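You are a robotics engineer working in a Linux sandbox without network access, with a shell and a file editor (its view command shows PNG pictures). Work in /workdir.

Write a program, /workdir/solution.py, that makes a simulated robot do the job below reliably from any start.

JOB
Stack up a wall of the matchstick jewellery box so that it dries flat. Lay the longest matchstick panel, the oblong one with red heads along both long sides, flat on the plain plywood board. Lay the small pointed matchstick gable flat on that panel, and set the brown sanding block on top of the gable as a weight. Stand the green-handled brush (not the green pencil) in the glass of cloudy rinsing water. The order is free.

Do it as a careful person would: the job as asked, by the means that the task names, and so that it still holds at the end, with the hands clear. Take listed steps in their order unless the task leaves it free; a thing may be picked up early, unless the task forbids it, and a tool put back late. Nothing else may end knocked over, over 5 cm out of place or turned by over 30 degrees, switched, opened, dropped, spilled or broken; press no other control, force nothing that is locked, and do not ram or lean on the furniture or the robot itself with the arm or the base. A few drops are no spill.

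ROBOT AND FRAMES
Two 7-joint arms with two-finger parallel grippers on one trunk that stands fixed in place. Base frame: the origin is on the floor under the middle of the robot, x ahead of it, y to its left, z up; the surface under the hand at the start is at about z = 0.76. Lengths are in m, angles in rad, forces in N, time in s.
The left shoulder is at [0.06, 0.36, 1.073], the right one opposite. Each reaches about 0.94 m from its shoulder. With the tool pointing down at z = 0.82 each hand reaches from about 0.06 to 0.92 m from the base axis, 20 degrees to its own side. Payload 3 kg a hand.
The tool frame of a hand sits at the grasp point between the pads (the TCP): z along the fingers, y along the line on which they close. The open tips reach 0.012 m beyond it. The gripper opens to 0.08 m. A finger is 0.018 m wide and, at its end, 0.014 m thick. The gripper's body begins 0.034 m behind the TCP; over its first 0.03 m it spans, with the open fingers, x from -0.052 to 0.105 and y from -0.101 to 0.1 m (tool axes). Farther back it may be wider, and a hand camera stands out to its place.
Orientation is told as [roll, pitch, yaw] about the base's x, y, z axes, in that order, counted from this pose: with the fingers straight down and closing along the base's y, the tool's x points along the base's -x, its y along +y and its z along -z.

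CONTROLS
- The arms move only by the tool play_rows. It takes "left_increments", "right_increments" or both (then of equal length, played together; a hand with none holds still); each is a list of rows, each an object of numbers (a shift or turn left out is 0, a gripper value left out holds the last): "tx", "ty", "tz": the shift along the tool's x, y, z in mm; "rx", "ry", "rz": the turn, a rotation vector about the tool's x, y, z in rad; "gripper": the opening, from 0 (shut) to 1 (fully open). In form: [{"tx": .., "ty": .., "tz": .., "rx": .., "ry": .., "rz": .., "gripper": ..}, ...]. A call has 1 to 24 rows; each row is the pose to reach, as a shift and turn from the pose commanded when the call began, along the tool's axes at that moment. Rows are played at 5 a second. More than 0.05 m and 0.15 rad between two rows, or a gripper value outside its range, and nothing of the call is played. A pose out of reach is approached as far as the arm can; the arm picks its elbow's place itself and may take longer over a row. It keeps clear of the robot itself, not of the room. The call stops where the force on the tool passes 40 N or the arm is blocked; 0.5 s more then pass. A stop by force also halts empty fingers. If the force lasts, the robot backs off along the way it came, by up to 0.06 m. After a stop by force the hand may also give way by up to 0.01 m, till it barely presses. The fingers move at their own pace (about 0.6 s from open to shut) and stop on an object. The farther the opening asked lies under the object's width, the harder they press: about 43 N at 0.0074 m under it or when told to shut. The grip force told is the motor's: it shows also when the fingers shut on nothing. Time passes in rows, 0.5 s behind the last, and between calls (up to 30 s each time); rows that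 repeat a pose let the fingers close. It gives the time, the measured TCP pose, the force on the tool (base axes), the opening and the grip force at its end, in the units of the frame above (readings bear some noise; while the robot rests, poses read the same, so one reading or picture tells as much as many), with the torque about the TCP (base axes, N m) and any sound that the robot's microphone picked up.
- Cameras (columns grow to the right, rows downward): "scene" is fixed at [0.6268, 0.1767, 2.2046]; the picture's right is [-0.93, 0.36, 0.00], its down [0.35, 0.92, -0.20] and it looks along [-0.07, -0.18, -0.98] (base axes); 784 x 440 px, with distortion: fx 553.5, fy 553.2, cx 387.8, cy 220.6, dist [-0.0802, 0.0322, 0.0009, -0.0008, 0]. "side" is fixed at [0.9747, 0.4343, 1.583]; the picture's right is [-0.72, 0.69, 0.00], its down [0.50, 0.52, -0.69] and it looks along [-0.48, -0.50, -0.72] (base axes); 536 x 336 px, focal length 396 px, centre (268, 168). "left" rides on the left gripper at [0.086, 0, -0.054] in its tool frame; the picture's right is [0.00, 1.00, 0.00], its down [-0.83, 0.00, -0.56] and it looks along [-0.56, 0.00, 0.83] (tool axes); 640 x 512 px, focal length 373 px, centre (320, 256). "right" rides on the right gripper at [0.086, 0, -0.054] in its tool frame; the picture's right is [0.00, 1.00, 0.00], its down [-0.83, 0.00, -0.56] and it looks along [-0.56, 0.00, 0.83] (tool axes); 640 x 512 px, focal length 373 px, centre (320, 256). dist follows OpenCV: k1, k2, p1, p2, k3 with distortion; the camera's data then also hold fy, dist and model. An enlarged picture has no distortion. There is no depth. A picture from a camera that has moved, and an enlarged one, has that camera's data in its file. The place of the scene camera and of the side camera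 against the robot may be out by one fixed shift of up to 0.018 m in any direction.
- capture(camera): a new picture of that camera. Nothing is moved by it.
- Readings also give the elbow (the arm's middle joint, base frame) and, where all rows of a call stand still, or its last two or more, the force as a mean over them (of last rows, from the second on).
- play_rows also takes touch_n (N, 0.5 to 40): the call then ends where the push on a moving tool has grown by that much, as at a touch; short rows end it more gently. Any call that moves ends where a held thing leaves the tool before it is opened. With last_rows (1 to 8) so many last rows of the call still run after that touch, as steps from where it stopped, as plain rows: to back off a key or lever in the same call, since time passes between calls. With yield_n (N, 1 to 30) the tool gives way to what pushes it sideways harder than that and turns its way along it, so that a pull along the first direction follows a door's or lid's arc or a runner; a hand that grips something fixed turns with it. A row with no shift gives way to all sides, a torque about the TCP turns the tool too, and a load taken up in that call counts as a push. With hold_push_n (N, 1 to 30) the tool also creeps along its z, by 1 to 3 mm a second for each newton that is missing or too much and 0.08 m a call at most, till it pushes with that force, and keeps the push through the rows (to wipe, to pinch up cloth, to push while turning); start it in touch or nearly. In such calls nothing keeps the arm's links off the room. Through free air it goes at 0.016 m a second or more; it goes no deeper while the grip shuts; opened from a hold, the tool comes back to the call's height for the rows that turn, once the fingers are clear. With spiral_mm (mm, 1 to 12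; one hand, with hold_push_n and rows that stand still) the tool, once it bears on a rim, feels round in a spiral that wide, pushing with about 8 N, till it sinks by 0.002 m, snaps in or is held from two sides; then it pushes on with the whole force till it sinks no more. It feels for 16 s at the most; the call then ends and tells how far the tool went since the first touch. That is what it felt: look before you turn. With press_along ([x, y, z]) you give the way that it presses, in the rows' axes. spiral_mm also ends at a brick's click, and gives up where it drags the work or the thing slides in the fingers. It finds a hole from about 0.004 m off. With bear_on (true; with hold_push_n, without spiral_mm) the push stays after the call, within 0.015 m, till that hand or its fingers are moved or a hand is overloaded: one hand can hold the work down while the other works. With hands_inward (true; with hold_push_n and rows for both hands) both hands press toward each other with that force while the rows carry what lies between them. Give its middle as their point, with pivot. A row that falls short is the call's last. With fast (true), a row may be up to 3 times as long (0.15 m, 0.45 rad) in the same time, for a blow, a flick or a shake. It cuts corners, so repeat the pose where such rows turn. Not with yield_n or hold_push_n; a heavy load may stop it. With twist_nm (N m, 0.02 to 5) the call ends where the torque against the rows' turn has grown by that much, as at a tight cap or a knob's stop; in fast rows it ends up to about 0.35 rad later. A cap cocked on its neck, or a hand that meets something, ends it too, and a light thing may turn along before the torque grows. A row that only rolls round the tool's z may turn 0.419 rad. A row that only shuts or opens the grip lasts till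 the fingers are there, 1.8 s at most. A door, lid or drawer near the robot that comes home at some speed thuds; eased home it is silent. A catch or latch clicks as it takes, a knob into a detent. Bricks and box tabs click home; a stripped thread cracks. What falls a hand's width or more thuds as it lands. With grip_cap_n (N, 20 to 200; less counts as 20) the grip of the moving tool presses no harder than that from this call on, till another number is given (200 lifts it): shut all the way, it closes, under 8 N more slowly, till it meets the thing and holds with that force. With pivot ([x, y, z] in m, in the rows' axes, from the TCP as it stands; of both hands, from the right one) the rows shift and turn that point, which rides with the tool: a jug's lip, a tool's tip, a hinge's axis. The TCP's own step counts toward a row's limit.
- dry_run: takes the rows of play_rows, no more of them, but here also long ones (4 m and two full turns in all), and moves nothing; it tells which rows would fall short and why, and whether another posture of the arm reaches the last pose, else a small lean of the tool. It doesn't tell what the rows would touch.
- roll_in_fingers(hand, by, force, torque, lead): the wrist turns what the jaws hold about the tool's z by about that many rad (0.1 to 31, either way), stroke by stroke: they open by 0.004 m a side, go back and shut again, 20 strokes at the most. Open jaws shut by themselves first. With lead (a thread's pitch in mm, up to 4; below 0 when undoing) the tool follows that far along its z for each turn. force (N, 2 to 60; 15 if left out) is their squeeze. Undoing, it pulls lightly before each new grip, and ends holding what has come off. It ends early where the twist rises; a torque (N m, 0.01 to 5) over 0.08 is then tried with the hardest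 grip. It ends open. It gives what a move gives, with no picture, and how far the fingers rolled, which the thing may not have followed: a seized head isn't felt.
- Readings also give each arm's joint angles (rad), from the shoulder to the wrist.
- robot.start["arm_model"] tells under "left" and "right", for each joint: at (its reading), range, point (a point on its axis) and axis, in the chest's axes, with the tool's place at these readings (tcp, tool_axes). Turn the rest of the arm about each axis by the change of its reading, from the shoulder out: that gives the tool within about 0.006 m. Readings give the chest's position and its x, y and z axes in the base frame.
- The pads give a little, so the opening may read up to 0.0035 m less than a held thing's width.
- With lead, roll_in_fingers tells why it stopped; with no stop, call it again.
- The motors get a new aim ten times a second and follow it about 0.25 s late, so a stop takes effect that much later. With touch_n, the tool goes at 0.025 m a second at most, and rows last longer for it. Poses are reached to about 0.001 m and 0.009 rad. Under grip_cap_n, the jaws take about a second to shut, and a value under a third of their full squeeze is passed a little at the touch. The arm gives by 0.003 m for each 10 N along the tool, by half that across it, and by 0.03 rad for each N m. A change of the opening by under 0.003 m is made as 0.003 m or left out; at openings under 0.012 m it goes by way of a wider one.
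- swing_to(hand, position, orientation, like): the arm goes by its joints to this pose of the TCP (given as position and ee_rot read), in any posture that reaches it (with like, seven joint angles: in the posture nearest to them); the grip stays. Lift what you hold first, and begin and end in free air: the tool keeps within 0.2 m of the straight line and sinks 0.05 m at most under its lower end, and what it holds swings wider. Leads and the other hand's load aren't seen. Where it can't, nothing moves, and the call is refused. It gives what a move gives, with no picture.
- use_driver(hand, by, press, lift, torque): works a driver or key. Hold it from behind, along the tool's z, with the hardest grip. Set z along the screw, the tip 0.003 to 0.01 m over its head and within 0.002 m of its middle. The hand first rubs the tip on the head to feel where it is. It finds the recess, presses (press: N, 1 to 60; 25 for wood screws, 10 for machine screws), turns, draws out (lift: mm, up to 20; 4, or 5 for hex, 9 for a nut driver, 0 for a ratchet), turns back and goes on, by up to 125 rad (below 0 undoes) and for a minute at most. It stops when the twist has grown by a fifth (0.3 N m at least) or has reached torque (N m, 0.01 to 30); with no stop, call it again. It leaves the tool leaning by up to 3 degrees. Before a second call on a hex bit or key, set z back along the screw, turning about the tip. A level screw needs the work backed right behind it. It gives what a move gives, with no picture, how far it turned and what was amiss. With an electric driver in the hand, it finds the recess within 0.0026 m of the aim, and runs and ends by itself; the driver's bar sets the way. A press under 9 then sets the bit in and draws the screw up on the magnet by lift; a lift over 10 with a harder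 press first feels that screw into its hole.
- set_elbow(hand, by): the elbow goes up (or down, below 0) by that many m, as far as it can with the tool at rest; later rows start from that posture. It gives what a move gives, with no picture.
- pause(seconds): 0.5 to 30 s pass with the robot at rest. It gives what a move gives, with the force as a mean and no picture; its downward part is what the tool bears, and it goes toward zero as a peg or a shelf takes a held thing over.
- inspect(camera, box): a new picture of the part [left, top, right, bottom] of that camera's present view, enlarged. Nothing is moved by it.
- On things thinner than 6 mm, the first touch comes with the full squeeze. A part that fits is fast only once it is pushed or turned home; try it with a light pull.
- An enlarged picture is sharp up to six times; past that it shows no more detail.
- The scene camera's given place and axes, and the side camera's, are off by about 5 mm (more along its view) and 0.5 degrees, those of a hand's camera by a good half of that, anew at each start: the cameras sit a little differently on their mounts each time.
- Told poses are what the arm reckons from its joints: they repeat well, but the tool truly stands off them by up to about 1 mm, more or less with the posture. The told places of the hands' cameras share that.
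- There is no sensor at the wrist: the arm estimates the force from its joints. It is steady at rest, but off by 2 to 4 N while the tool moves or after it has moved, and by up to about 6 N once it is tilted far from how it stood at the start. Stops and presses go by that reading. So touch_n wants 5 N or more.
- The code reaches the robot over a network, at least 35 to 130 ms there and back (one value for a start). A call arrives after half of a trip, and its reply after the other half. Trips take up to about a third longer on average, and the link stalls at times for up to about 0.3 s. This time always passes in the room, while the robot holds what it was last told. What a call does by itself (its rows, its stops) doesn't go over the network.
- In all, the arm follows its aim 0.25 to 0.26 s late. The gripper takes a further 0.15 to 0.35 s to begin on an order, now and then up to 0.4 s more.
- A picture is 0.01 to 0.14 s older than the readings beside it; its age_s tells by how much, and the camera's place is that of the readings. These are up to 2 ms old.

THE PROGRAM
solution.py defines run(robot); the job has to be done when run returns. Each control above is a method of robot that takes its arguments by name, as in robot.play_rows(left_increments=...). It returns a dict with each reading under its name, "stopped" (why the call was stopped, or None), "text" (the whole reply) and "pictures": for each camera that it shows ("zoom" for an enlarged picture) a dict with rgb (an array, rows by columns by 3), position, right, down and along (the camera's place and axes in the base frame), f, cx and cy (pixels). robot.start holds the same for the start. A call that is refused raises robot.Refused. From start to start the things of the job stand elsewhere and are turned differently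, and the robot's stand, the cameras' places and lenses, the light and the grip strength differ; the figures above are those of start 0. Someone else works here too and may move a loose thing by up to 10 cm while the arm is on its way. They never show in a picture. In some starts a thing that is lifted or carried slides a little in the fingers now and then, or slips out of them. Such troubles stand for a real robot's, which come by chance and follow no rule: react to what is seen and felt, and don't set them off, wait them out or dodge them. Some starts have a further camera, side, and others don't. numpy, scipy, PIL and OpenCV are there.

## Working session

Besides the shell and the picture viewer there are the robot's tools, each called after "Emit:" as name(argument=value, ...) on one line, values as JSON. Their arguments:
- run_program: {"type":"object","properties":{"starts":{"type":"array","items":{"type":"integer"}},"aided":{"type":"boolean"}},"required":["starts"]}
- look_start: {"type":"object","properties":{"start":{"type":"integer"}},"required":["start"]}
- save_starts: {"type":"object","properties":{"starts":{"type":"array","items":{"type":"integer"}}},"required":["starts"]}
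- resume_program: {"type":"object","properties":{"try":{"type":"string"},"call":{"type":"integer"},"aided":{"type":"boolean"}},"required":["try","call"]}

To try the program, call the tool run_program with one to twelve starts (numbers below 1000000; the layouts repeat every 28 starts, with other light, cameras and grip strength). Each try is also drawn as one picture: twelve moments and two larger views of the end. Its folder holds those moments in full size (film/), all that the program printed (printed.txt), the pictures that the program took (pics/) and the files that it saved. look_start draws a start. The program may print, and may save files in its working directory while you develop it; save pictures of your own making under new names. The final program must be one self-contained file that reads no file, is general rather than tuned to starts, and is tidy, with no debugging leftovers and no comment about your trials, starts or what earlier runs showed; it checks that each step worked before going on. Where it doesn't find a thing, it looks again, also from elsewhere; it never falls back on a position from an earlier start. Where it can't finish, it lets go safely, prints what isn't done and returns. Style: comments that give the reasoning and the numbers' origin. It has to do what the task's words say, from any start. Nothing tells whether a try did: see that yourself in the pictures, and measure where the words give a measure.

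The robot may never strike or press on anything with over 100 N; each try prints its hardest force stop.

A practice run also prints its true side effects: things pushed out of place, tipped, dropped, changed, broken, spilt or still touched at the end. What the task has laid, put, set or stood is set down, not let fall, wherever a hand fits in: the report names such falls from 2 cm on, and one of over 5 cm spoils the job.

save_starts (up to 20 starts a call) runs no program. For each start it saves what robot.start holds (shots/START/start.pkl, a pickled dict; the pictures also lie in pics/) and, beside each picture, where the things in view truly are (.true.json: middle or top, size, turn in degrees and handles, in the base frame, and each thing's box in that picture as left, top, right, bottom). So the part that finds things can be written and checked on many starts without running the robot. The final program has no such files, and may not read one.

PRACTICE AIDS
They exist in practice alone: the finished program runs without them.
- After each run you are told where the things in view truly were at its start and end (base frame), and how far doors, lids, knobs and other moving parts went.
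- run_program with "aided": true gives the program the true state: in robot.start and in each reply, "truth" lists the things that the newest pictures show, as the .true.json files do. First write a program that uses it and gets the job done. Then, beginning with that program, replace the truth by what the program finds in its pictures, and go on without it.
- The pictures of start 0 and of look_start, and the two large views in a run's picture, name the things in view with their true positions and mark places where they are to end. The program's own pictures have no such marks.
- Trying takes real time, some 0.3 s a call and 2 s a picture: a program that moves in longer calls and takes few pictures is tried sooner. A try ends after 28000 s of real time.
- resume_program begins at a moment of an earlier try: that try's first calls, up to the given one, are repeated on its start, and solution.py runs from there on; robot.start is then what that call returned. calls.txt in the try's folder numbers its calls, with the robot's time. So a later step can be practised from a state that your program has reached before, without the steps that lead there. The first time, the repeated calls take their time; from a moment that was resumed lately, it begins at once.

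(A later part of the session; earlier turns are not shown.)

```bash
cd /workdir/dev && wc -l p*.py && cat build.sh && cat p1_see.py
```

```text
  227 p1_see.py
  183 p2_things.py
  143 p3_room.py
  134 p4_arm.py
  520 p5_job.py
 1207 total
#!/bin/bash
cd /workdir/dev; cat p1_see.py p2_things.py p3_room.py p4_arm.py p5_job.py > core.py
if [ "$1" = final ]; then cp core.py ../solution.py; else cat core.py debug.py "$@" > ../solution.py; fi
python -c "import ast;ast.parse(open('../solution.py').read())"; wc -l core.py
"""Stack panel, gable and sanding block on the plywood board, and stand the brush in the glass.

The two hand cameras survey the bench, and a model of each thing is fitted to the pictures. Each
move is planned from those fits, checked by sight and touch, and done over if it went wrong.
"""
import collections
import contextlib
import copy
import itertools

import cv2
import numpy as np
from scipy.spatial.transform import Rotation

# ----------------------------------------------------------------------------------------------
# Geometry. Poses are 4 x 4 matrices in the base frame. A thing's origin is the middle of its
# underside, with x along its length. A hand's origin is the TCP, with the base's axes when roll,
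# pitch and yaw read zero: z runs up to the wrist, the jaws close along y, the camera is at -x.
# ----------------------------------------------------------------------------------------------
TABLE = 0.76   # given
TIPS = 0.0125  # fingertips beyond the TCP (given as 0.012; they touch the bench at 0.0125)
OPEN = 0.08    # full opening (given)
TOOL_AXES = np.diag([-1.0, 1.0, -1.0, 1.0])  # the robot's tool axes in the hand's (given)
CAMERA = np.array([-0.086, 0, 0.054])        # a camera's place on its hand (given)
inv, norm = np.linalg.inv, np.linalg.norm


def frames(numbers):
    """Pose (or stack of poses) from x, y, z, roll, pitch, yaw."""
    numbers = np.asarray(numbers, float)
    pose = np.zeros(numbers.shape[:-1] + (4, 4))
    pose[..., :3, :3] = Rotation.from_euler("xyz", numbers[..., 3:]).as_matrix()
    pose[..., :3, 3] = numbers[..., :3]
    pose[..., 3, 3] = 1
    return pose


def frame(x=0, y=0, z=0, roll=0, pitch=0, yaw=0):
    return frames((x, y, z, roll, pitch, yaw))


def numbers_of(pose):
    return np.r_[pose[:3, 3], Rotation.from_matrix(pose[:3, :3]).as_euler("xyz")]


def raised(pose, by):
    return frame(z=by) @ pose


def apply(pose, points):
    """Points carried by a pose, or by each of a stack of poses."""
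    shift = pose[:3, 3] if pose.ndim == 2 else pose[:, None, :3, 3]
    return np.asarray(points, float) @ np.swapaxes(pose[..., :3, :3], -1, -2) + shift


def wrap(angle, period=2 * np.pi):
    return (angle + period / 2) % period - period / 2


def ramp(x, zero, one):
    return np.clip((x - zero) / (one - zero), 0, 1)


def grid(xs, ys, zs):
    """All combinations of these coordinates; of a box's three ranges, its corners."""
    return np.array(list(itertools.product(*map(np.atleast_1d, (xs, ys, zs)))), float)


def ring(radius, z, n):
    angle = np.arange(n) * 2 * np.pi / n
    return np.c_[radius * np.cos(angle), radius * np.sin(angle), np.full(n, z)]


def at(points, z):
    return np.c_[points, np.broadcast_to(z, len(points))]


def bench(step):
    """The bench top within and just beyond the arms' reach, as an image of points."""
    xs, ys = np.arange(0.27, 1.1, step), np.arange(-0.8, 0.8, step)
    return np.dstack(np.broadcast_arrays(xs[:, None], ys, TABLE))


def hand_boxes(opening):
    """The hand as boxes of x, y, z ranges (from its given size and from pictures), fingertips first."""
    y = opening / 2
    return np.array([
        [(-0.009, 0.009), (y, y + 0.014), (-TIPS, 0.006)],
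        [(-0.009, 0.009), (-y - 0.014, -y), (-TIPS, 0.006)],
        [(-0.011, 0.011), (y + 0.004, y + 0.027), (0.006, 0.034)],
        [(-0.011, 0.011), (-y - 0.027, -y - 0.004), (0.006, 0.034)],
        [(-0.02, 0.02), (-0.101, 0.101), (0.034, 0.11)],    # body
        [(-0.108, -0.03), (-0.013, 0.013), (0.046, 0.09)],  # camera on its strut
        [(0.02, 0.052), (-0.016, 0.016), (0.041, 0.08)],    # plate opposite the camera
        [(-0.045, 0.045), (-0.045, 0.045), (0.11, 0.25)],   # wrist
    ])


# ----------------------------------------------------------------------------------------------
# Pictures
# ----------------------------------------------------------------------------------------------
def chroma(rgb):
    """log(R/G) and log(G/B): both hardly change with brightness or shadow."""
    log = np.log(rgb.astype(np.float32) + 8)
    return log[..., 0] - log[..., 1], log[..., 1] - log[..., 2]


class Lens:
    """What is peculiar to one hand camera: its colour cast and how it really sits on its mount.

    The jaws clear the panel by under 3 mm a side, and the told mount is off by as much. The black
    pads of the open fingers are in every picture, so their place in it gives the true mount.
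    """
    # The pads as a camera sees them that sits exactly as told (the mean of many mountings):
    BULGE_DEPTH = 0.1058    # depth of their innermost bulges, which are OPEN apart
    EDGE = (0.0286, 0.097)  # their front edges: down, depth
    EDGE_SPAN = 345         # pixels between the middles of those two edges

    def __init__(self, pictures):
        self.shift, self.roll = np.zeros(3), 0.0
        above_fingers = np.concatenate([p["rgb"][:340] for p in pictures])
        (a, b), light = chroma(above_fingers), above_fingers.mean(2)
        grey = (abs(a) < 0.25) & (abs(b) < 0.2) & (light > 70) & (light < 235)  # mostly the bench
        self.cast = (np.median(a[grey]), np.median(b[grey])) if grey.any() else (0.0, 0.0)

        # Only the pads stay dark when each pixel takes its brightest value of all pictures.
        brightest = np.max([p["rgb"].max(2) for p in pictures], 0)
        pads = [self.pad(brightest, left, side) for left, side in ((70, 1), (410, -1))]
        if None in pads:
            return
        (u0, v0), (u1, v1) = pads
        f, cx, cy = (pictures[0][k] for k in ("f", "cx", "cy"))
        roll = (v1 - v0) / self.EDGE_SPAN
        middle = (u0 + u1) / 2 - cx + roll * ((v0 + v1) / 2 + 35 - cy)  # bulges: 35 px lower
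        depth = OPEN * f / (u1 - u0)
        along = self.BULGE_DEPTH - depth
        down = self.EDGE[0] - ((v0 + v1) / 2 - cy) / f * (self.EDGE[1] - along)
        shift = np.array([-middle / f * depth, down, along])
        if norm(shift) < 0.012 and abs(roll) < 0.02:  # four times the given error: more is a misreading
            self.shift, self.roll = shift, roll

    @staticmethod
    def pad(image, left, side):
        """Column of a pad's inner bulge and row of its front edge, to a quarter of a pixel."""
        part = cv2.resize(image[315:445, left:left + 160], None, fx=4, fy=4)
        dark = (part < 0.55 * np.median(part[:60])).astype(np.uint8)
        dark = cv2.morphologyEx(dark, cv2.MORPH_OPEN, np.ones((9, 9), np.uint8))
        count, labels, stats, _ = cv2.connectedComponentsWithStats(dark)
        if count < 2:
            return None
        blob = labels == 1 + np.argmax(stats[1:, cv2.CC_STAT_AREA])
        top = np.median(np.sort(blob.argmax(0)[blob.any(0)])[:120])
        rows = blob[int(top) + 90:int(top) + 190]
        rows = rows[rows.any(1)]
        if len(rows) < 40:
            return None
        inner = rows.shape[1] - rows[:, ::-1].argmax(1) if side > 0 else rows.argmax(1)
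        return left + side * np.median(np.sort(side * inner)[-40:]) / 4, 315 + top / 4


class View:
    """One picture of a hand camera, with maps (0 to 1) of the colours that the job's things have."""

    def __init__(self, picture, hand, opening, lens):
        axes = np.stack([picture[k] for k in ("right", "down", "along")], 1)
        self.eye = apply(hand, CAMERA) + axes @ lens.shift
        self.axes = axes @ frame(yaw=-lens.roll)[:3, :3]
        self.f, self.centre = picture["f"], np.array([picture["cx"], picture["cy"]]) - 0.5

        # (a, b) against the bench, as measured: wood (0.15, 0.33), cork (0.27, 0.50), match heads
        # (1.2, 0.2), bristles (0.8, 0.6), green paint (-0.8, 0.55), cloudy water (0.04, 0.09).
        # Grain, the local spread of log brightness: plywood under 0.03, cork 0.04 to 0.2.
        rgb = cv2.GaussianBlur(picture["rgb"].astype(np.float32), (0, 0), 0.7)
        a, b = (c - cast for c, cast in zip(chroma(rgb), lens.cast))
        grey = rgb.mean(2)
        log = np.log(grey + 8)
        grain = np.sqrt(abs(cv2.blur((log - cv2.blur(log, (7, 7))) ** 2, (7, 7))))
        closed = cv2.morphologyEx(grey, cv2.MORPH_CLOSE, np.ones((9, 9), np.uint8))
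        tint = cv2.blur(a + b, (5, 5))
        glare = ramp(rgb[..., 1], 210, 250)  # near white, the colours and their cast wash out by half
        warm = ramp((1 - glare) * (a + b) + 2 * glare * sum(chroma(rgb)), 0.1, 0.32) * ramp(a, -0.12, -0.02)
        cork = ramp(a + b + 3 * np.minimum(grain, 0.07), 0.62, 0.8) * ramp(a - b, 0.2, 0)
        # Matchsticks in shade have cork's colour, but their grain runs one way only: the weaker
        # direction has under a tenth of the stronger one's energy, in cork about half.
        stronger, weaker = cv2.split(cv2.cornerEigenValsAndVecs(log, 7, 3))[:2]
        self.maps = {
            "warm": warm,
            "plain": warm * ramp(grain, 0.06, 0.03),
            "cork": cork,
            "speckled": cork * ramp(cv2.blur(weaker / (stronger + 1e-9), (5, 5)), 0.1, 0.22),
            "red": ramp(a - b, 0, 0.3) * ramp(a, 0.2, 0.35),
            "orange": ramp(a, 0.2, 0.45),
            "green": ramp(-a, 0.1, 0.4) * ramp(b, 0.03, 0.15),
            "cream": ramp(tint, 0.03, 0.08) * ramp(tint, 0.3, 0.22),
            "line": ramp(1 - grey / (closed + 1), 0.03, 0.15),  # thin and dark
        }
        # All that is neither bare bench nor a soft shadow on it:
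        self.busy = (abs(a) > 0.15) | (abs(b) > 0.2) | (grain > 0.07) | (grey < 0.3 * np.median(grey))

        self.clear = np.ones(grey.shape, np.float32)  # 0 where the picture tells nothing
        for side in (-1, 1):  # the fingers: a pad, and a link that slants out to the body
            y = side * (opening / 2 + np.array([0, 0.016, 0.012, 0.03]))
            self.hide(apply(hand, np.r_[grid((-0.01, 0.01), y[:2], (-TIPS, 0.006)),
                                        grid((-0.012, 0.012), y[2:], 0.034)]))

    def project(self, points):
        p = (points - self.eye) @ self.axes
        return (p[..., :2] / np.maximum(p[..., 2:], 1e-3) * self.f + self.centre).astype(np.float32)

    def hide(self, points):
        hull = cv2.convexHull(np.clip(self.project(points), -20000, 20000).astype(np.int32))
        cv2.fillConvexPoly(self.clear, hull, 0)
        cv2.polylines(self.clear, [hull], True, 0, 5)

    def without(self, solids):
        """This view with the outlines of these solids (sets of points) taken out."""
        view = copy.copy(self)
        view.clear = self.clear.copy()
        for points in solids:
            view.hide(points)
        return view


def read(image, pixels):
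    return cv2.remap(image, pixels, None, cv2.INTER_LINEAR)
```

```bash
cd /workdir/dev && cat p2_things.py
```

```text
# ----------------------------------------------------------------------------------------------
# The things. Their sizes are measured in close pictures and by the opening of the jaws.
# ----------------------------------------------------------------------------------------------
def oblong(length, width):
    return np.array([(-1, -1), (1, -1), (1, 1), (-1, 1)]) * (length / 2, width / 2)


STACK = ("board", "panel", "gable", "block")  # from the bottom up
THINGS = STACK + ("glass", "brush")
OUTLINE = {
    "board": oblong(0.150, 0.080),
    "panel": oblong(0.148, 0.0755),
    # About its centre of area, with the apex along y: a straight foot and two bowed slopes.
    "gable": np.array([(-0.035, -0.018), (0.035, -0.018), (0.0365, -0.01), (0.019, 0.0123),
                       (0, 0.0325), (-0.019, 0.0123), (-0.0365, -0.01)]),
    "block": oblong(0.110, 0.062),
    "glass": ring(0.0365, 0, 16)[:, :2],
    "brush": oblong(0.190, 0.007),  # bristles at +x
}
HEIGHT = dict(board=0.004, panel=0.005, gable=0.003, block=0.030, glass=0.085, brush=0.007)
HEADS = np.array([(0.035, -0.012), (0.017, 0.0105), (0, 0.0295), (-0.017, 0.0105), (-0.035, -0.012)])
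RIM, BORE = 0.0345, 0.0325                 # glass: radius of its rim and of the water
WATER, BOTTOM = 0.056, 0.009               # glass: heights of the water and of its floor
TIP, AXIS = 0.095, 0.0035                  # brush: half its length, height of its axis
# The colour at each thing's middle, that point's height, and how far round it the colour reaches:
CORE = dict(board=("plain", 0.004, 0.022), panel=("warm", 0.005, 0.024), gable=("warm", 0.003, 0.008),
            block=("cork", 0.03, 0.016), glass=("cream", WATER, 0.012), brush=("green", AXIS, 0))


def solid(name):
    return np.r_[at(OUTLINE[name], 0), at(OUTLINE[name], HEIGHT[name])]


def apart(name, pose, other):
    """How far a thing's corners are from where they would be in another pose."""
    return norm(apply(pose, solid(name)) - apply(other, solid(name)), axis=1).max()


def rolled(brush, angle):
    """The brush is round: rolled about its axis, the flat model of it serves for a view from the side."""
    return brush @ frame(z=AXIS, roll=angle) @ frame(z=-AXIS)


def along(path, n):
    """n points on each leg of a path, short of its corners, and the normals to its right."""
    legs = np.diff(path, axis=0)
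    points = path[:-1, None] + legs[:, None] * np.linspace(0.1, 0.9, n)[:, None]
    normals = legs[:, ::-1] * (1, -1) / norm(legs, axis=1)[:, None]
    return points.reshape(-1, 2), np.repeat(normals, n, 0)


def silhouette(name, sides, margin, n, eye):
    """Points just in and just off a box: at the foot of a side that faces the eye, else at its top."""
    points, normals = (p.reshape(4, n, 2)[list(sides)].reshape(-1, 2)
                       for p in along(OUTLINE[name][[0, 1, 2, 3, 0]], n))
    facing = 0.5 if eye is None else ((eye[:2] - points) * normals).sum(1) > 0
    z = HEIGHT[name] * np.interp(facing, (0, 1), (0.9, 0.15))  # the edges are rounded
    return at(points - margin * normals, z), at(points + margin * normals, z)


def cues(name, margin, n, eye, on_bench):
    """What tells a thing from all others: (colour, points that have it, points that do not).

    The points lie `margin` to both sides of its edges, about n to an edge. An edge of wood only
    shows against the bench, so it is no cue for a thing that is stacked or carried.
    """
    top, both = HEIGHT[name], np.array([-1, 1])
    if name == "block" and not on_bench:  # seen at a slant its sides look streaky, so its top tells
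        return [("speckled", at(silhouette(name, sides, margin + 0.002, n, eye)[0][:, :2], top),
                 silhouette(name, sides, margin, n, eye)[1]) for sides in ((0, 2), (1, 3))]
    if name in ("board", "block"):
        edge, face = ("warm", "plain") if name == "board" else ("cork", "cork")
        if eye is None:  # its sides show in the picture, by how much is not known yet
            margin += top / 7
        x, y = OUTLINE[name][2] - 0.01
        return [(edge, *silhouette(name, (0, 2), margin, n, eye)),
                (edge, *silhouette(name, (1, 3), margin, n, eye)),
                (face, grid(np.linspace(-x, x, n), (-y, 0, y), top), None)]
    if name == "panel":  # the two square panels side by side look alike, but for their gap
        x, bands, z = np.linspace(-0.066, 0.066, 2 * n), 0.0355 * both, top - 0.001
        marks = [("red", grid(x, bands, z), grid(x[::2], np.r_[bands - 0.002 - margin, bands + 0.002 + margin], z)),
                 ("warm", grid(np.linspace(-0.012, 0.012, n), 0.026 * both, top), None)]
        if on_bench:
            return marks + [("warm", *silhouette(name, sides, margin, n, eye)) for sides in ((0, 2), (1, 3))]
        return marks + [("red", grid((0.0735 - margin) * both, bands, z), grid((0.0735 + margin) * both, bands, z))]
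    if name == "gable":
        line, normals = along(HEADS, n // 2 + 1)
        aside, foot = (0.002 + margin) * normals, np.linspace(-0.024, 0.024, n)
        slopes = [("red", at(line[k], top), at(np.r_[(line + aside)[k], (line - aside)[k], [(x, -0.018 - margin)]], top))
                  for k, x in ((line[:, 0] > 0, 0.038), (line[:, 0] < 0, -0.038))]
        return slopes + [("warm", grid(foot, -0.018 + margin, top), grid(foot, -0.018 - margin, top))] * int(on_bench)
    if name == "brush":  # unlike the pencil: a long bare ferrule, and nothing beyond the green butt
        x = np.linspace(-0.088, 0.048, 2 * n)
        radius = np.interp(x, (-TIP, 0.02), (0.002, 0.0042))
        flanks = [at(np.r_[np.c_[x, y], np.c_[x, -y]], AXIS) for y in (np.maximum(radius - margin, 0), radius + margin)]
        ends = [np.r_[grid(-TIP + by, 0, AXIS), grid(0.051 - by, 0.0015 * both, 0.008)] for by in (2 * margin, -2 * margin)]
        bare = np.r_[np.linspace(0.06, 0.076, n), np.linspace(-0.107, -0.098, n)]
        bristles = ("orange", grid((0.087, 0.091), 0, AXIS), grid(bare, 0, AXIS))
        low = eye is not None and eye[2] < 0.12  # then the ferrule hides the bristles
        return [("green", *flanks), ("green", *ends), bristles][:2 if low else 3]
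    rim, out = ring(RIM, top - 0.001, 4 * n), ring(1, 0, 4 * n)
    if eye is None:
        return [("line", rim, rim + (0.001 + margin) * out), ("cream", ring(0.022, WATER, 2 * n), ring(0.07, WATER, 2 * n))]
    # The water's outline is its surface on the far side of the glass, and its floor on the near side.
    near = out @ eye > BORE
    water = at(BORE * out[:, :2], np.where(near, BOTTOM + 0.002, WATER))
    out[:, 2] = np.where(near, -1, 1) * norm(eye[:2]) / norm(eye)
    return [("cream", water - (0.001 + margin) * out, water + (0.001 + margin) * out),
            ("cream", ring(0.015, WATER, n), None), ("line", rim, rim + (0.001 + margin) * out)]


def agreement(name, poses, view, margin, n=8, alike=True):
    """For each pose and cue: how well the view bears it out (1 fully, 0 not), and the share seen.

    Poses that are `alike` lie near the first one, and its hidden points count for none of them;
    else a fit would be drawn to where more of the thing can be seen.
    """
    eye = apply(inv(poses[0]), view.eye) if alike else None

    def mean(colour, points):
        if points is None:
            return np.zeros(len(poses)), np.ones(len(poses))
        pixels = view.project(apply(poses, points))
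        clear = read(view.clear, pixels[:1] if alike else pixels) + np.zeros((len(poses), 1))
        return (read(view.maps[colour], pixels) * clear).sum(1) / (clear.sum(1) + 1e-3), clear.mean(1)

    fit, seen = [], []
    for colour, inside, outside in cues(name, margin, n, eye, poses[0, 2, 3] < TABLE + 0.002):
        (has, seen_inside), (has_not, seen_outside) = mean(colour, inside), mean(colour, outside)
        seen.append(np.minimum(seen_inside, seen_outside))
        fit.append((has - has_not) * (seen[-1] > 0.02))
    return np.transpose(fit), np.transpose(seen)


FLAT, PINCHED = (0, 1, 5), (0, 1, 2, 4, 5)  # which of its six numbers change: lying, in the jaws


def refine(name, pose, view, free=FLAT):
    """Climb to the best fit near a pose, in steps from 4 mm down to 0.25 mm."""
    moves = np.zeros((3 ** len(free), 6))
    moves[:, free] = list(itertools.product((0, -1, 1), repeat=len(free)))
    moves[:, 3:] /= abs(OUTLINE[name]).max()  # so a turn moves its far end as far as a shift does
    step = 0.004
    for _ in range(40):
        poses = pose @ frames(moves * step)
        score = sum(agreement(name, poses, view, margin)[0].sum(1) for margin in (0.0006 + step / 2, 0.0012 + step))
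        best = np.argmax(score - 0.003 * np.count_nonzero(moves, axis=1))  # in a tie, stay
        pose = poses[best]
        if best == 0:
            step /= 2
        if step < 0.0002:
            break
    fit, seen = agreement(name, pose[None], view, 0.004)
    return pose, fit[0], seen[0]


def guesses(name, view):
    """The three likeliest poses, in one view, of a thing that lies on the bench."""
    colour, level, radius = CORE[name]
    step = 0.002 if name in ("glass", "brush") else 0.003  # under the width of their thinnest cue
    spots = bench(step)
    pixels = view.project(spots + (0, 0, level))
    coloured, hidden = read(view.maps[colour], pixels) > 0.5, read(view.clear, pixels) < 0.5
    size = 2 * round(radius / step) + 1
    spots = spots[coloured & ~hidden & (cv2.blur((coloured | hidden) * 1.0, (size, size)) > 0.85)]
    if not len(spots):
        return []
    spots = spots[::len(spots) // 8000 + 1]
    turn, count = dict(glass=(0, 1), gable=(2 * np.pi, 36), brush=(2 * np.pi, 180)).get(name, (np.pi, 36))
    best, poses = np.zeros(len(spots)), np.zeros((len(spots), 4, 4))
    for yaw in np.arange(count) * turn / count:
        turned = np.repeat(frame(yaw=yaw)[None], len(spots), 0)
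        turned[:, :3, 3] = spots
        fit, seen = agreement(name, turned, view, 0.004, n=4, alike=False)
        score = (fit * np.sqrt(seen)).sum(1)
        poses[score > best], best = turned[score > best], np.maximum(best, score)
    found = []
    while len(found) < 3 and best.max() > 1:
        found.append(poses[np.argmax(best)])
        best[norm(spots - found[-1][:3, 3], axis=1) < 0.03] = 0
    return found
```

```bash
cd /workdir/dev && cat p3_room.py p4_arm.py
```

```text
# ----------------------------------------------------------------------------------------------
# Room to move in. Obstacles are clouds of points; the hand and its load are boxes.
# ----------------------------------------------------------------------------------------------
def clutter(views, known):
    """Points that fill everything on the bench but the `known` solids.

    A point is free if any view sees bare bench through it. Whatever no view frees counts as
    solid, so things tend to come out higher than they are.
    """
    maps = []
    for view in views:
        view = view.without(known)
        busy = (view.busy * view.clear).astype(np.uint8)
        for outline in cv2.findContours(busy, cv2.RETR_EXTERNAL, cv2.CHAIN_APPROX_SIMPLE)[0]:
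            cv2.drawContours(busy, [outline], 0, 1, -1)  # white things only show by their outline
        busy = cv2.erode(busy, np.ones((3, 3), np.uint8))  # grain shows some pixels beyond an edge
        maps.append((view, np.dstack([busy, 1 - busy]) * view.clear[..., None]))
    cells, standing, points = bench(0.003), 1, []
    for level in (0.003, 0.008, *np.arange(0.016, 0.2, 0.01)):
        seen = np.max([read(both, view.project(cells + (0, 0, level))) for view, both in maps], 0)
        standing = (standing * (seen[..., 0] > 0.5) * (seen[..., 1] < 0.5)).astype(np.uint8)
        standing &= cv2.dilate(cv2.erode(standing, np.ones((2, 2), np.uint8)), np.ones((3, 3), np.uint8))  # no mere lines
        points.append(cells[standing > 0] + (0, 0, level))
    return np.concatenate(points)


def shell(name):
    """Points on a thing's sides and top; the glass is open."""
    outline = OUTLINE[name]
    edge = np.r_[outline, along(np.r_[outline, outline[:1]], 96 // len(outline))[0]]
    levels = np.linspace(0, HEIGHT[name], round(HEIGHT[name] / 0.006) + 2)[1:]
    top = [] if name == "glass" else [at(edge * share, HEIGHT[name]) for share in (0.25, 0.5, 0.75)]
    return np.concatenate([at(edge, z) for z in levels] + top)


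def gaps(points, pose, boxes):
    """For each box, the distance to the nearest point; negative if that lies inside it."""
    points = points[(abs(points - pose[:3, 3]) < 0.2).all(1)]
    local = (points - pose[:3, 3]) @ pose[:3, :3]
    out = np.maximum(boxes[:, None, :, 0] - local, local - boxes[:, None, :, 1])
    return (norm(np.maximum(out, 0), axis=2) + np.minimum(out.max(2), 0)).min(1, initial=1)


def bounds(name):
    return np.transpose([solid(name).min(0), solid(name).max(0)])[None]


def crowding(points, hand, opening):
    """A cost that grows as the hand comes within 8 mm (fingers) or 22 mm (the rest) of anything."""
    boxes = hand_boxes(opening)
    gap = gaps(points, hand, boxes)
    over_bench = min(apply(hand, grid(*box))[:, 2].min() for box in boxes[4:]) - TABLE
    short = np.maximum(0, 1 - np.r_[gap[:4] / 0.008, gap[4:] / 0.022, over_bench / 0.022])
    return 3 * (short[:4].max() ** 2) + 6 * (short[4:] ** 2).sum()


# ----------------------------------------------------------------------------------------------
# Ways to hold the things and to put them down, each with a cost: 0 is the plainest way.
# ----------------------------------------------------------------------------------------------
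# Every thing is pinched along its own y: width there, opening to come down with, squeeze in N.
# The glued matches get the lightest squeeze there is.
Pinch = collections.namedtuple("Pinch", "width opening force")
PINCH = dict(panel=Pinch(0.0747, OPEN, 20), gable=Pinch(0.0505, 0.066, 20),
             block=Pinch(0.062, OPEN, 30), brush=Pinch(0.005, 0.02, 40))


def grips(name):
    """Poses of the hand in the thing's frame. Thin things are taken with the tips on the bench."""
    shifts = dict(panel=np.arange(-5, 6), gable=[0], block=np.arange(-2, 3), brush=np.arange(-7, -3))[name]
    tilts = dict(block=(0, 0.15, -0.15, 0.3), brush=(0, -0.15, 0.15, 0.3, 0.45)).get(name, (0, 0.08, -0.08, 0.16, -0.16))
    for facing, shift, tilt in itertools.product((1, -1), np.multiply(shifts, 0.01), tilts):
        y = OUTLINE[name][:, 1]
        z = 0.02 if name == "block" else TIPS * np.cos(tilt) + 0.009 * abs(np.sin(tilt))
        # Held 20 mm off its middle, the panel leaves the camera a view of the board. The brush is
        # held so far up that the hand stays over the glass.
        best = dict(panel=-0.02 * facing, brush=-0.055).get(name, 0)
        cost = 25 * abs(shift - best) + (3 if name in ("block", "brush") else 7) * abs(tilt)
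        yield cost, frame(shift, (y.min() + y.max()) / 2, z, 0, tilt, 0 if facing > 0 else np.pi)


LEAN = np.radians(28)  # the glass's bore stops the brush at 36 degrees; this leaves 7 mm to the rim


def in_glass(glass, heading, height=BOTTOM + 0.005, lean=LEAN):
    """The brush with its tip at this height. As it comes down, the tip nears the far wall."""
    out = np.interp(height, (BOTTOM, HEIGHT["glass"]), (0.039 * np.tan(lean), 0))
    tip = frame(*glass[:3, 3], yaw=heading) @ frame(out, 0, height, pitch=np.pi / 2 - lean)
    return tip @ frame(-TIP, 0, -AXIS)


def goals(name, things):
    """Poses in which the job wants a thing."""
    if name == "brush":  # leaning along x, the other hand can watch it from the side
        return [(1.5 * abs(np.sin(heading)), in_glass(things["glass"], heading))
                for heading in np.arange(24) * np.pi / 12 if abs(np.sin(heading)) < 0.9]
    under = STACK[STACK.index(name) - 1]
    top = things[under] @ frame(z=HEIGHT[under])
    if name == "panel":
        return [(0, top @ frame(yaw=yaw)) for yaw in (0, np.pi)]
    # The gable is best in line with the panel, and 4 mm off its middle: then it is clear of the
    # heads. The block goes over the gable's centre of area, where it is steadiest.
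    return [(0 if step % 6 == 0 else 0.7, top @ frame(yaw=step * np.pi / 6) @ frame(y=-0.004 * (name == "gable")))
            for step in range(12)]


def free_spots(points):
    """Poses on bare bench, midway between the arms, for a thing that has to be set aside."""
    spots = grid(np.arange(0.44, 0.7, 0.03), np.arange(-0.24, 0.25, 0.03), TABLE)
    room = np.array([norm(points[:, :2] - spot[:2], axis=1).min() for spot in spots])
    costs = 40 * np.maximum(0, 0.11 - room) + 4 * norm(spots[:, :2] - (0.55, 0), axis=1)
    return [(costs[k], frame(*spots[k], yaw=yaw)) for k in np.argsort(costs)[:2] for yaw in np.arange(6) * np.pi / 3]


FORK = 0.012  # the opening to push with: two fingertips keep a pointed thing on course


def pushes(name, pose, points, onto=None):
    """Ways to push a thin thing over the bench, towards its middle or up `onto` a point of the stack.

    The fingertips start 12 mm behind it and go 80 mm, or until they are 4 mm from anything else.
    Aslant, they reach up to 0.1 m farther than in a grip.
    """
    def remote(place):
        return norm(place[:2, 3] - (0.52, 0))

    headings = np.arange(24) * np.pi / 12 if onto is None else [np.arctan2(*(onto - pose[:3, 3])[1::-1])]
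    for heading, (tilt, facing) in itertools.product(headings, ((0, 0), (0, np.pi), (0.25, 0), (0.5, 0), (0.7, 0))):
        course = frame(*pose[:3, 3], yaw=heading)
        behind = apply(inv(course) @ pose, solid(name))[:, 0].min() - 0.012
        hand = course @ frame(behind, pitch=tilt) @ frame(-0.009, 0, TIPS, yaw=facing)
        steps = (frame(*by * course[:3, 0]) for by in np.arange(41) * 0.002)
        steps = list(itertools.takewhile(lambda step: gaps(points, step @ hand, hand_boxes(FORK)).min() > 0.004, steps))
        if len(steps) < (25 if onto is None else 12):
            continue
        goal, cost = steps[-1] @ pose, 3 + 2 * tilt
        if onto is None:  # the thing must not run into anything, nor end up farther out
            room = np.array([gaps(points, step @ pose, bounds(name))[0] for step in steps[::-10]])
            if room[:-1].min() < min(0.003, room[-1] - 0.002) or remote(goal) > max(0.17, remote(pose)):
                continue
            cost += 2 * ramp(room[0], 0.025, 0) + 30 * (remote(goal) - remote(pose) + 0.08)
        yield cost, inv(pose) @ hand, [(0, goal)]


# ----------------------------------------------------------------------------------------------
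# One arm
# ----------------------------------------------------------------------------------------------
class Trouble(Exception):
    """A step did not turn out as it should."""


class Arm:
    HIGH = 0.98  # an empty hand travels at this height, over the standing brush (0.94)

    def __init__(self, robot, name, side):
        self.robot, self.name, self.side = robot, name, side
        self.shoulder = np.array([0.06, 0.36 * side, 1.073])  # given
        self.rest = frame(0.45, 0.56 * side, 1.15, pitch=0.45)
        self.lens = None
        self.update(robot.start)

    def update(self, reply):
        self.pose = frames([*reply[self.name + "_position"], *reply[self.name + "_ee_rot"]])
        self.opening = reply[self.name + "_opening"]

    def numbers(self, pose):
        """A pose's six numbers, with the yaw counted so that the wrist never turns through its stop."""
        numbers = numbers_of(pose)
        middle = np.arctan2(*(numbers[1::-1] - self.shoulder[1::-1])) - self.side * np.pi / 4
        numbers[5] = middle + wrap(numbers[5] - middle)
        return numbers

    def strain(self, pose):
        """A cost for nearing the ends of the arm's reach; infinite beyond them.

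        From robot.start["arm_model"]: the wrist lies 0.206 m up the tool and 0.088 m towards the
        shoulder, at most 0.72 m from it; it rolls 2.86 rad either way from 45 degrees inward.
        """
        x, y, z = (apply(pose, (0, 0, 0.206)) - self.shoulder) @ pose[:3, :3]
        stretch = np.hypot(np.hypot(x, y) - 0.088, z)
        roll = abs(wrap(np.arctan2(-y, x) + self.side * np.pi / 4))
        if stretch > 0.72 or roll > 2.8:
            return np.inf
        return 3 * ramp(stretch, 0.68, 0.72) ** 2 + 2 * ramp(stretch, 0.32, 0.22) + 2 * ramp(roll, 2.2, 2.8) + 0.1 * roll

    def path(self, poses, step, turn):
        """Poses along straight legs through the given ones, at most a step and a turn apart."""
        legs = []
        for start, end in itertools.pairwise(map(self.numbers, poses)):
            n = int(max(norm(end[:3] - start[:3]) / step, norm(end[3:] - start[3:]) / turn)) + 1
            legs.append(np.linspace(start, end, n + 1)[1:])
        return frames(np.concatenate(legs))

    def rows(self, poses, opening=None):
        rows, last = [], np.zeros(3)
        for pose in poses:
            change = TOOL_AXES @ inv(self.pose) @ pose @ TOOL_AXES
            turn = Rotation.from_matrix(change[:3, :3]).as_rotvec()
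            # Past half a turn, the rotation vector has to go on growing and not flip over.
            last = min(turn, turn * (1 - 2 * np.pi / (norm(turn) + 1e-9)), key=lambda t: norm(t - last))
            values = np.r_[change[:3, 3] * 1000, last]
            rows.append(dict(zip(("tx", "ty", "tz", "rx", "ry", "rz"), values.tolist())))
            if opening is not None:
                rows[-1]["gripper"] = min(1.0, float(opening / OPEN))
        return {self.name + "_increments": rows}

    def reaches(self, poses):
        try:
            reply = self.robot.dry_run(**self.rows(self.path([self.pose, *poses], 0.4, 1.0)))
        except self.robot.Refused:
            return False
        return "fall short" not in reply["text"]

    def play(self, poses, opening=None, **options):
        """Play these poses as rows. Gives the reason why the call stopped early, if it did."""
        try:
            reply = self.robot.play_rows(**self.rows(poses, opening), **options)
        except self.robot.Refused as refusal:
            raise Trouble(f"the {self.name} arm refuses a move: {refusal}")
        self.update(reply)
        return reply["stopped"]

    def move(self, goal, opening=None, pace=1.0, **options):
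        """Go straight to a pose, starting and ending gently."""
        start, end = self.numbers(self.pose), self.numbers(goal)
        # Easing peaks at 1.5 times the mean speed; a row may take 0.05 m and 0.15 rad.
        count = 1.5 * max(norm(end[:3] - start[:3]) / 0.044, abs(end[3:] - start[3:]).sum() / 0.13) / pace + 1
        calls = int(count / 22) + 1
        t = np.linspace(0, 1, int(count / calls) + 2)[1:]
        for call in range(calls):
            shares = (call + np.r_[t * t * (3 - 2 * t), 1]) / calls
            stopped = self.play(frames(start + shares[:, None] * (end - start)), opening, **options)
            if stopped:
                raise Trouble(f"the {self.name} arm was stopped: {stopped}")
        if norm(self.pose[:3, 3] - goal[:3, 3]) > 0.008 or norm(self.pose[:3, :3] - goal[:3, :3]) > 0.08:
            raise Trouble(f"the {self.name} arm does not get where it should")

    def over(self, pose):
        return raised(pose, max(0, self.HIGH - pose[2, 3]))

    def travel(self, goal, opening=None):
        """Take the empty hand up, across and down."""
        if self.pose[2, 3] < self.HIGH - 0.01:
            self.move(self.over(self.pose))
        if goal[2, 3] < self.HIGH:
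            self.move(self.over(goal), opening)
        self.move(goal, opening)

    def park(self):
        if norm(self.pose - self.rest) > 0.03:
            self.travel(self.rest, OPEN)

    def watching(self, glass, heading):
        """A pose on the arm's own side from which it sees the glass, as square to that heading as it can."""
        distance = max(0.42, 0.05 - self.side * glass[1, 3])  # clear of the other arm
        dip = np.arctan2(0.17, distance)                      # aimed at the air over the rim
        for limit in (0.5, 0.25, 0):
            yaw = -self.side * np.pi / 2 + np.clip(wrap(heading, np.pi), -limit, limit)
            camera = frame(*glass[:2, 3], TABLE + 0.3, yaw=yaw) @ frame(-distance, pitch=dip + 0.6 - np.pi / 2)
            if self.reaches([camera @ frame(*-CAMERA)]):
                break
        return camera @ frame(*-CAMERA)

    def feel_down(self, depth):
        """Sink by up to this much, in 2 mm rows, until something is touched. Tells whether it was."""
        poses = self.path([self.pose, raised(self.pose, -depth)], 0.002, 1)
        return any(self.play(poses[k:k + 24], touch_n=5) for k in range(0, len(poses), 24))

    def jaws(self, opening, **options):
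        self.play([self.pose] * 7, opening, **options)  # a capped grip takes about a second

    def picture(self):
        return self.robot.capture(camera=self.name)["pictures"][self.name], self.pose, self.opening

    def view(self):
        return View(*self.picture(), self.lens)
```

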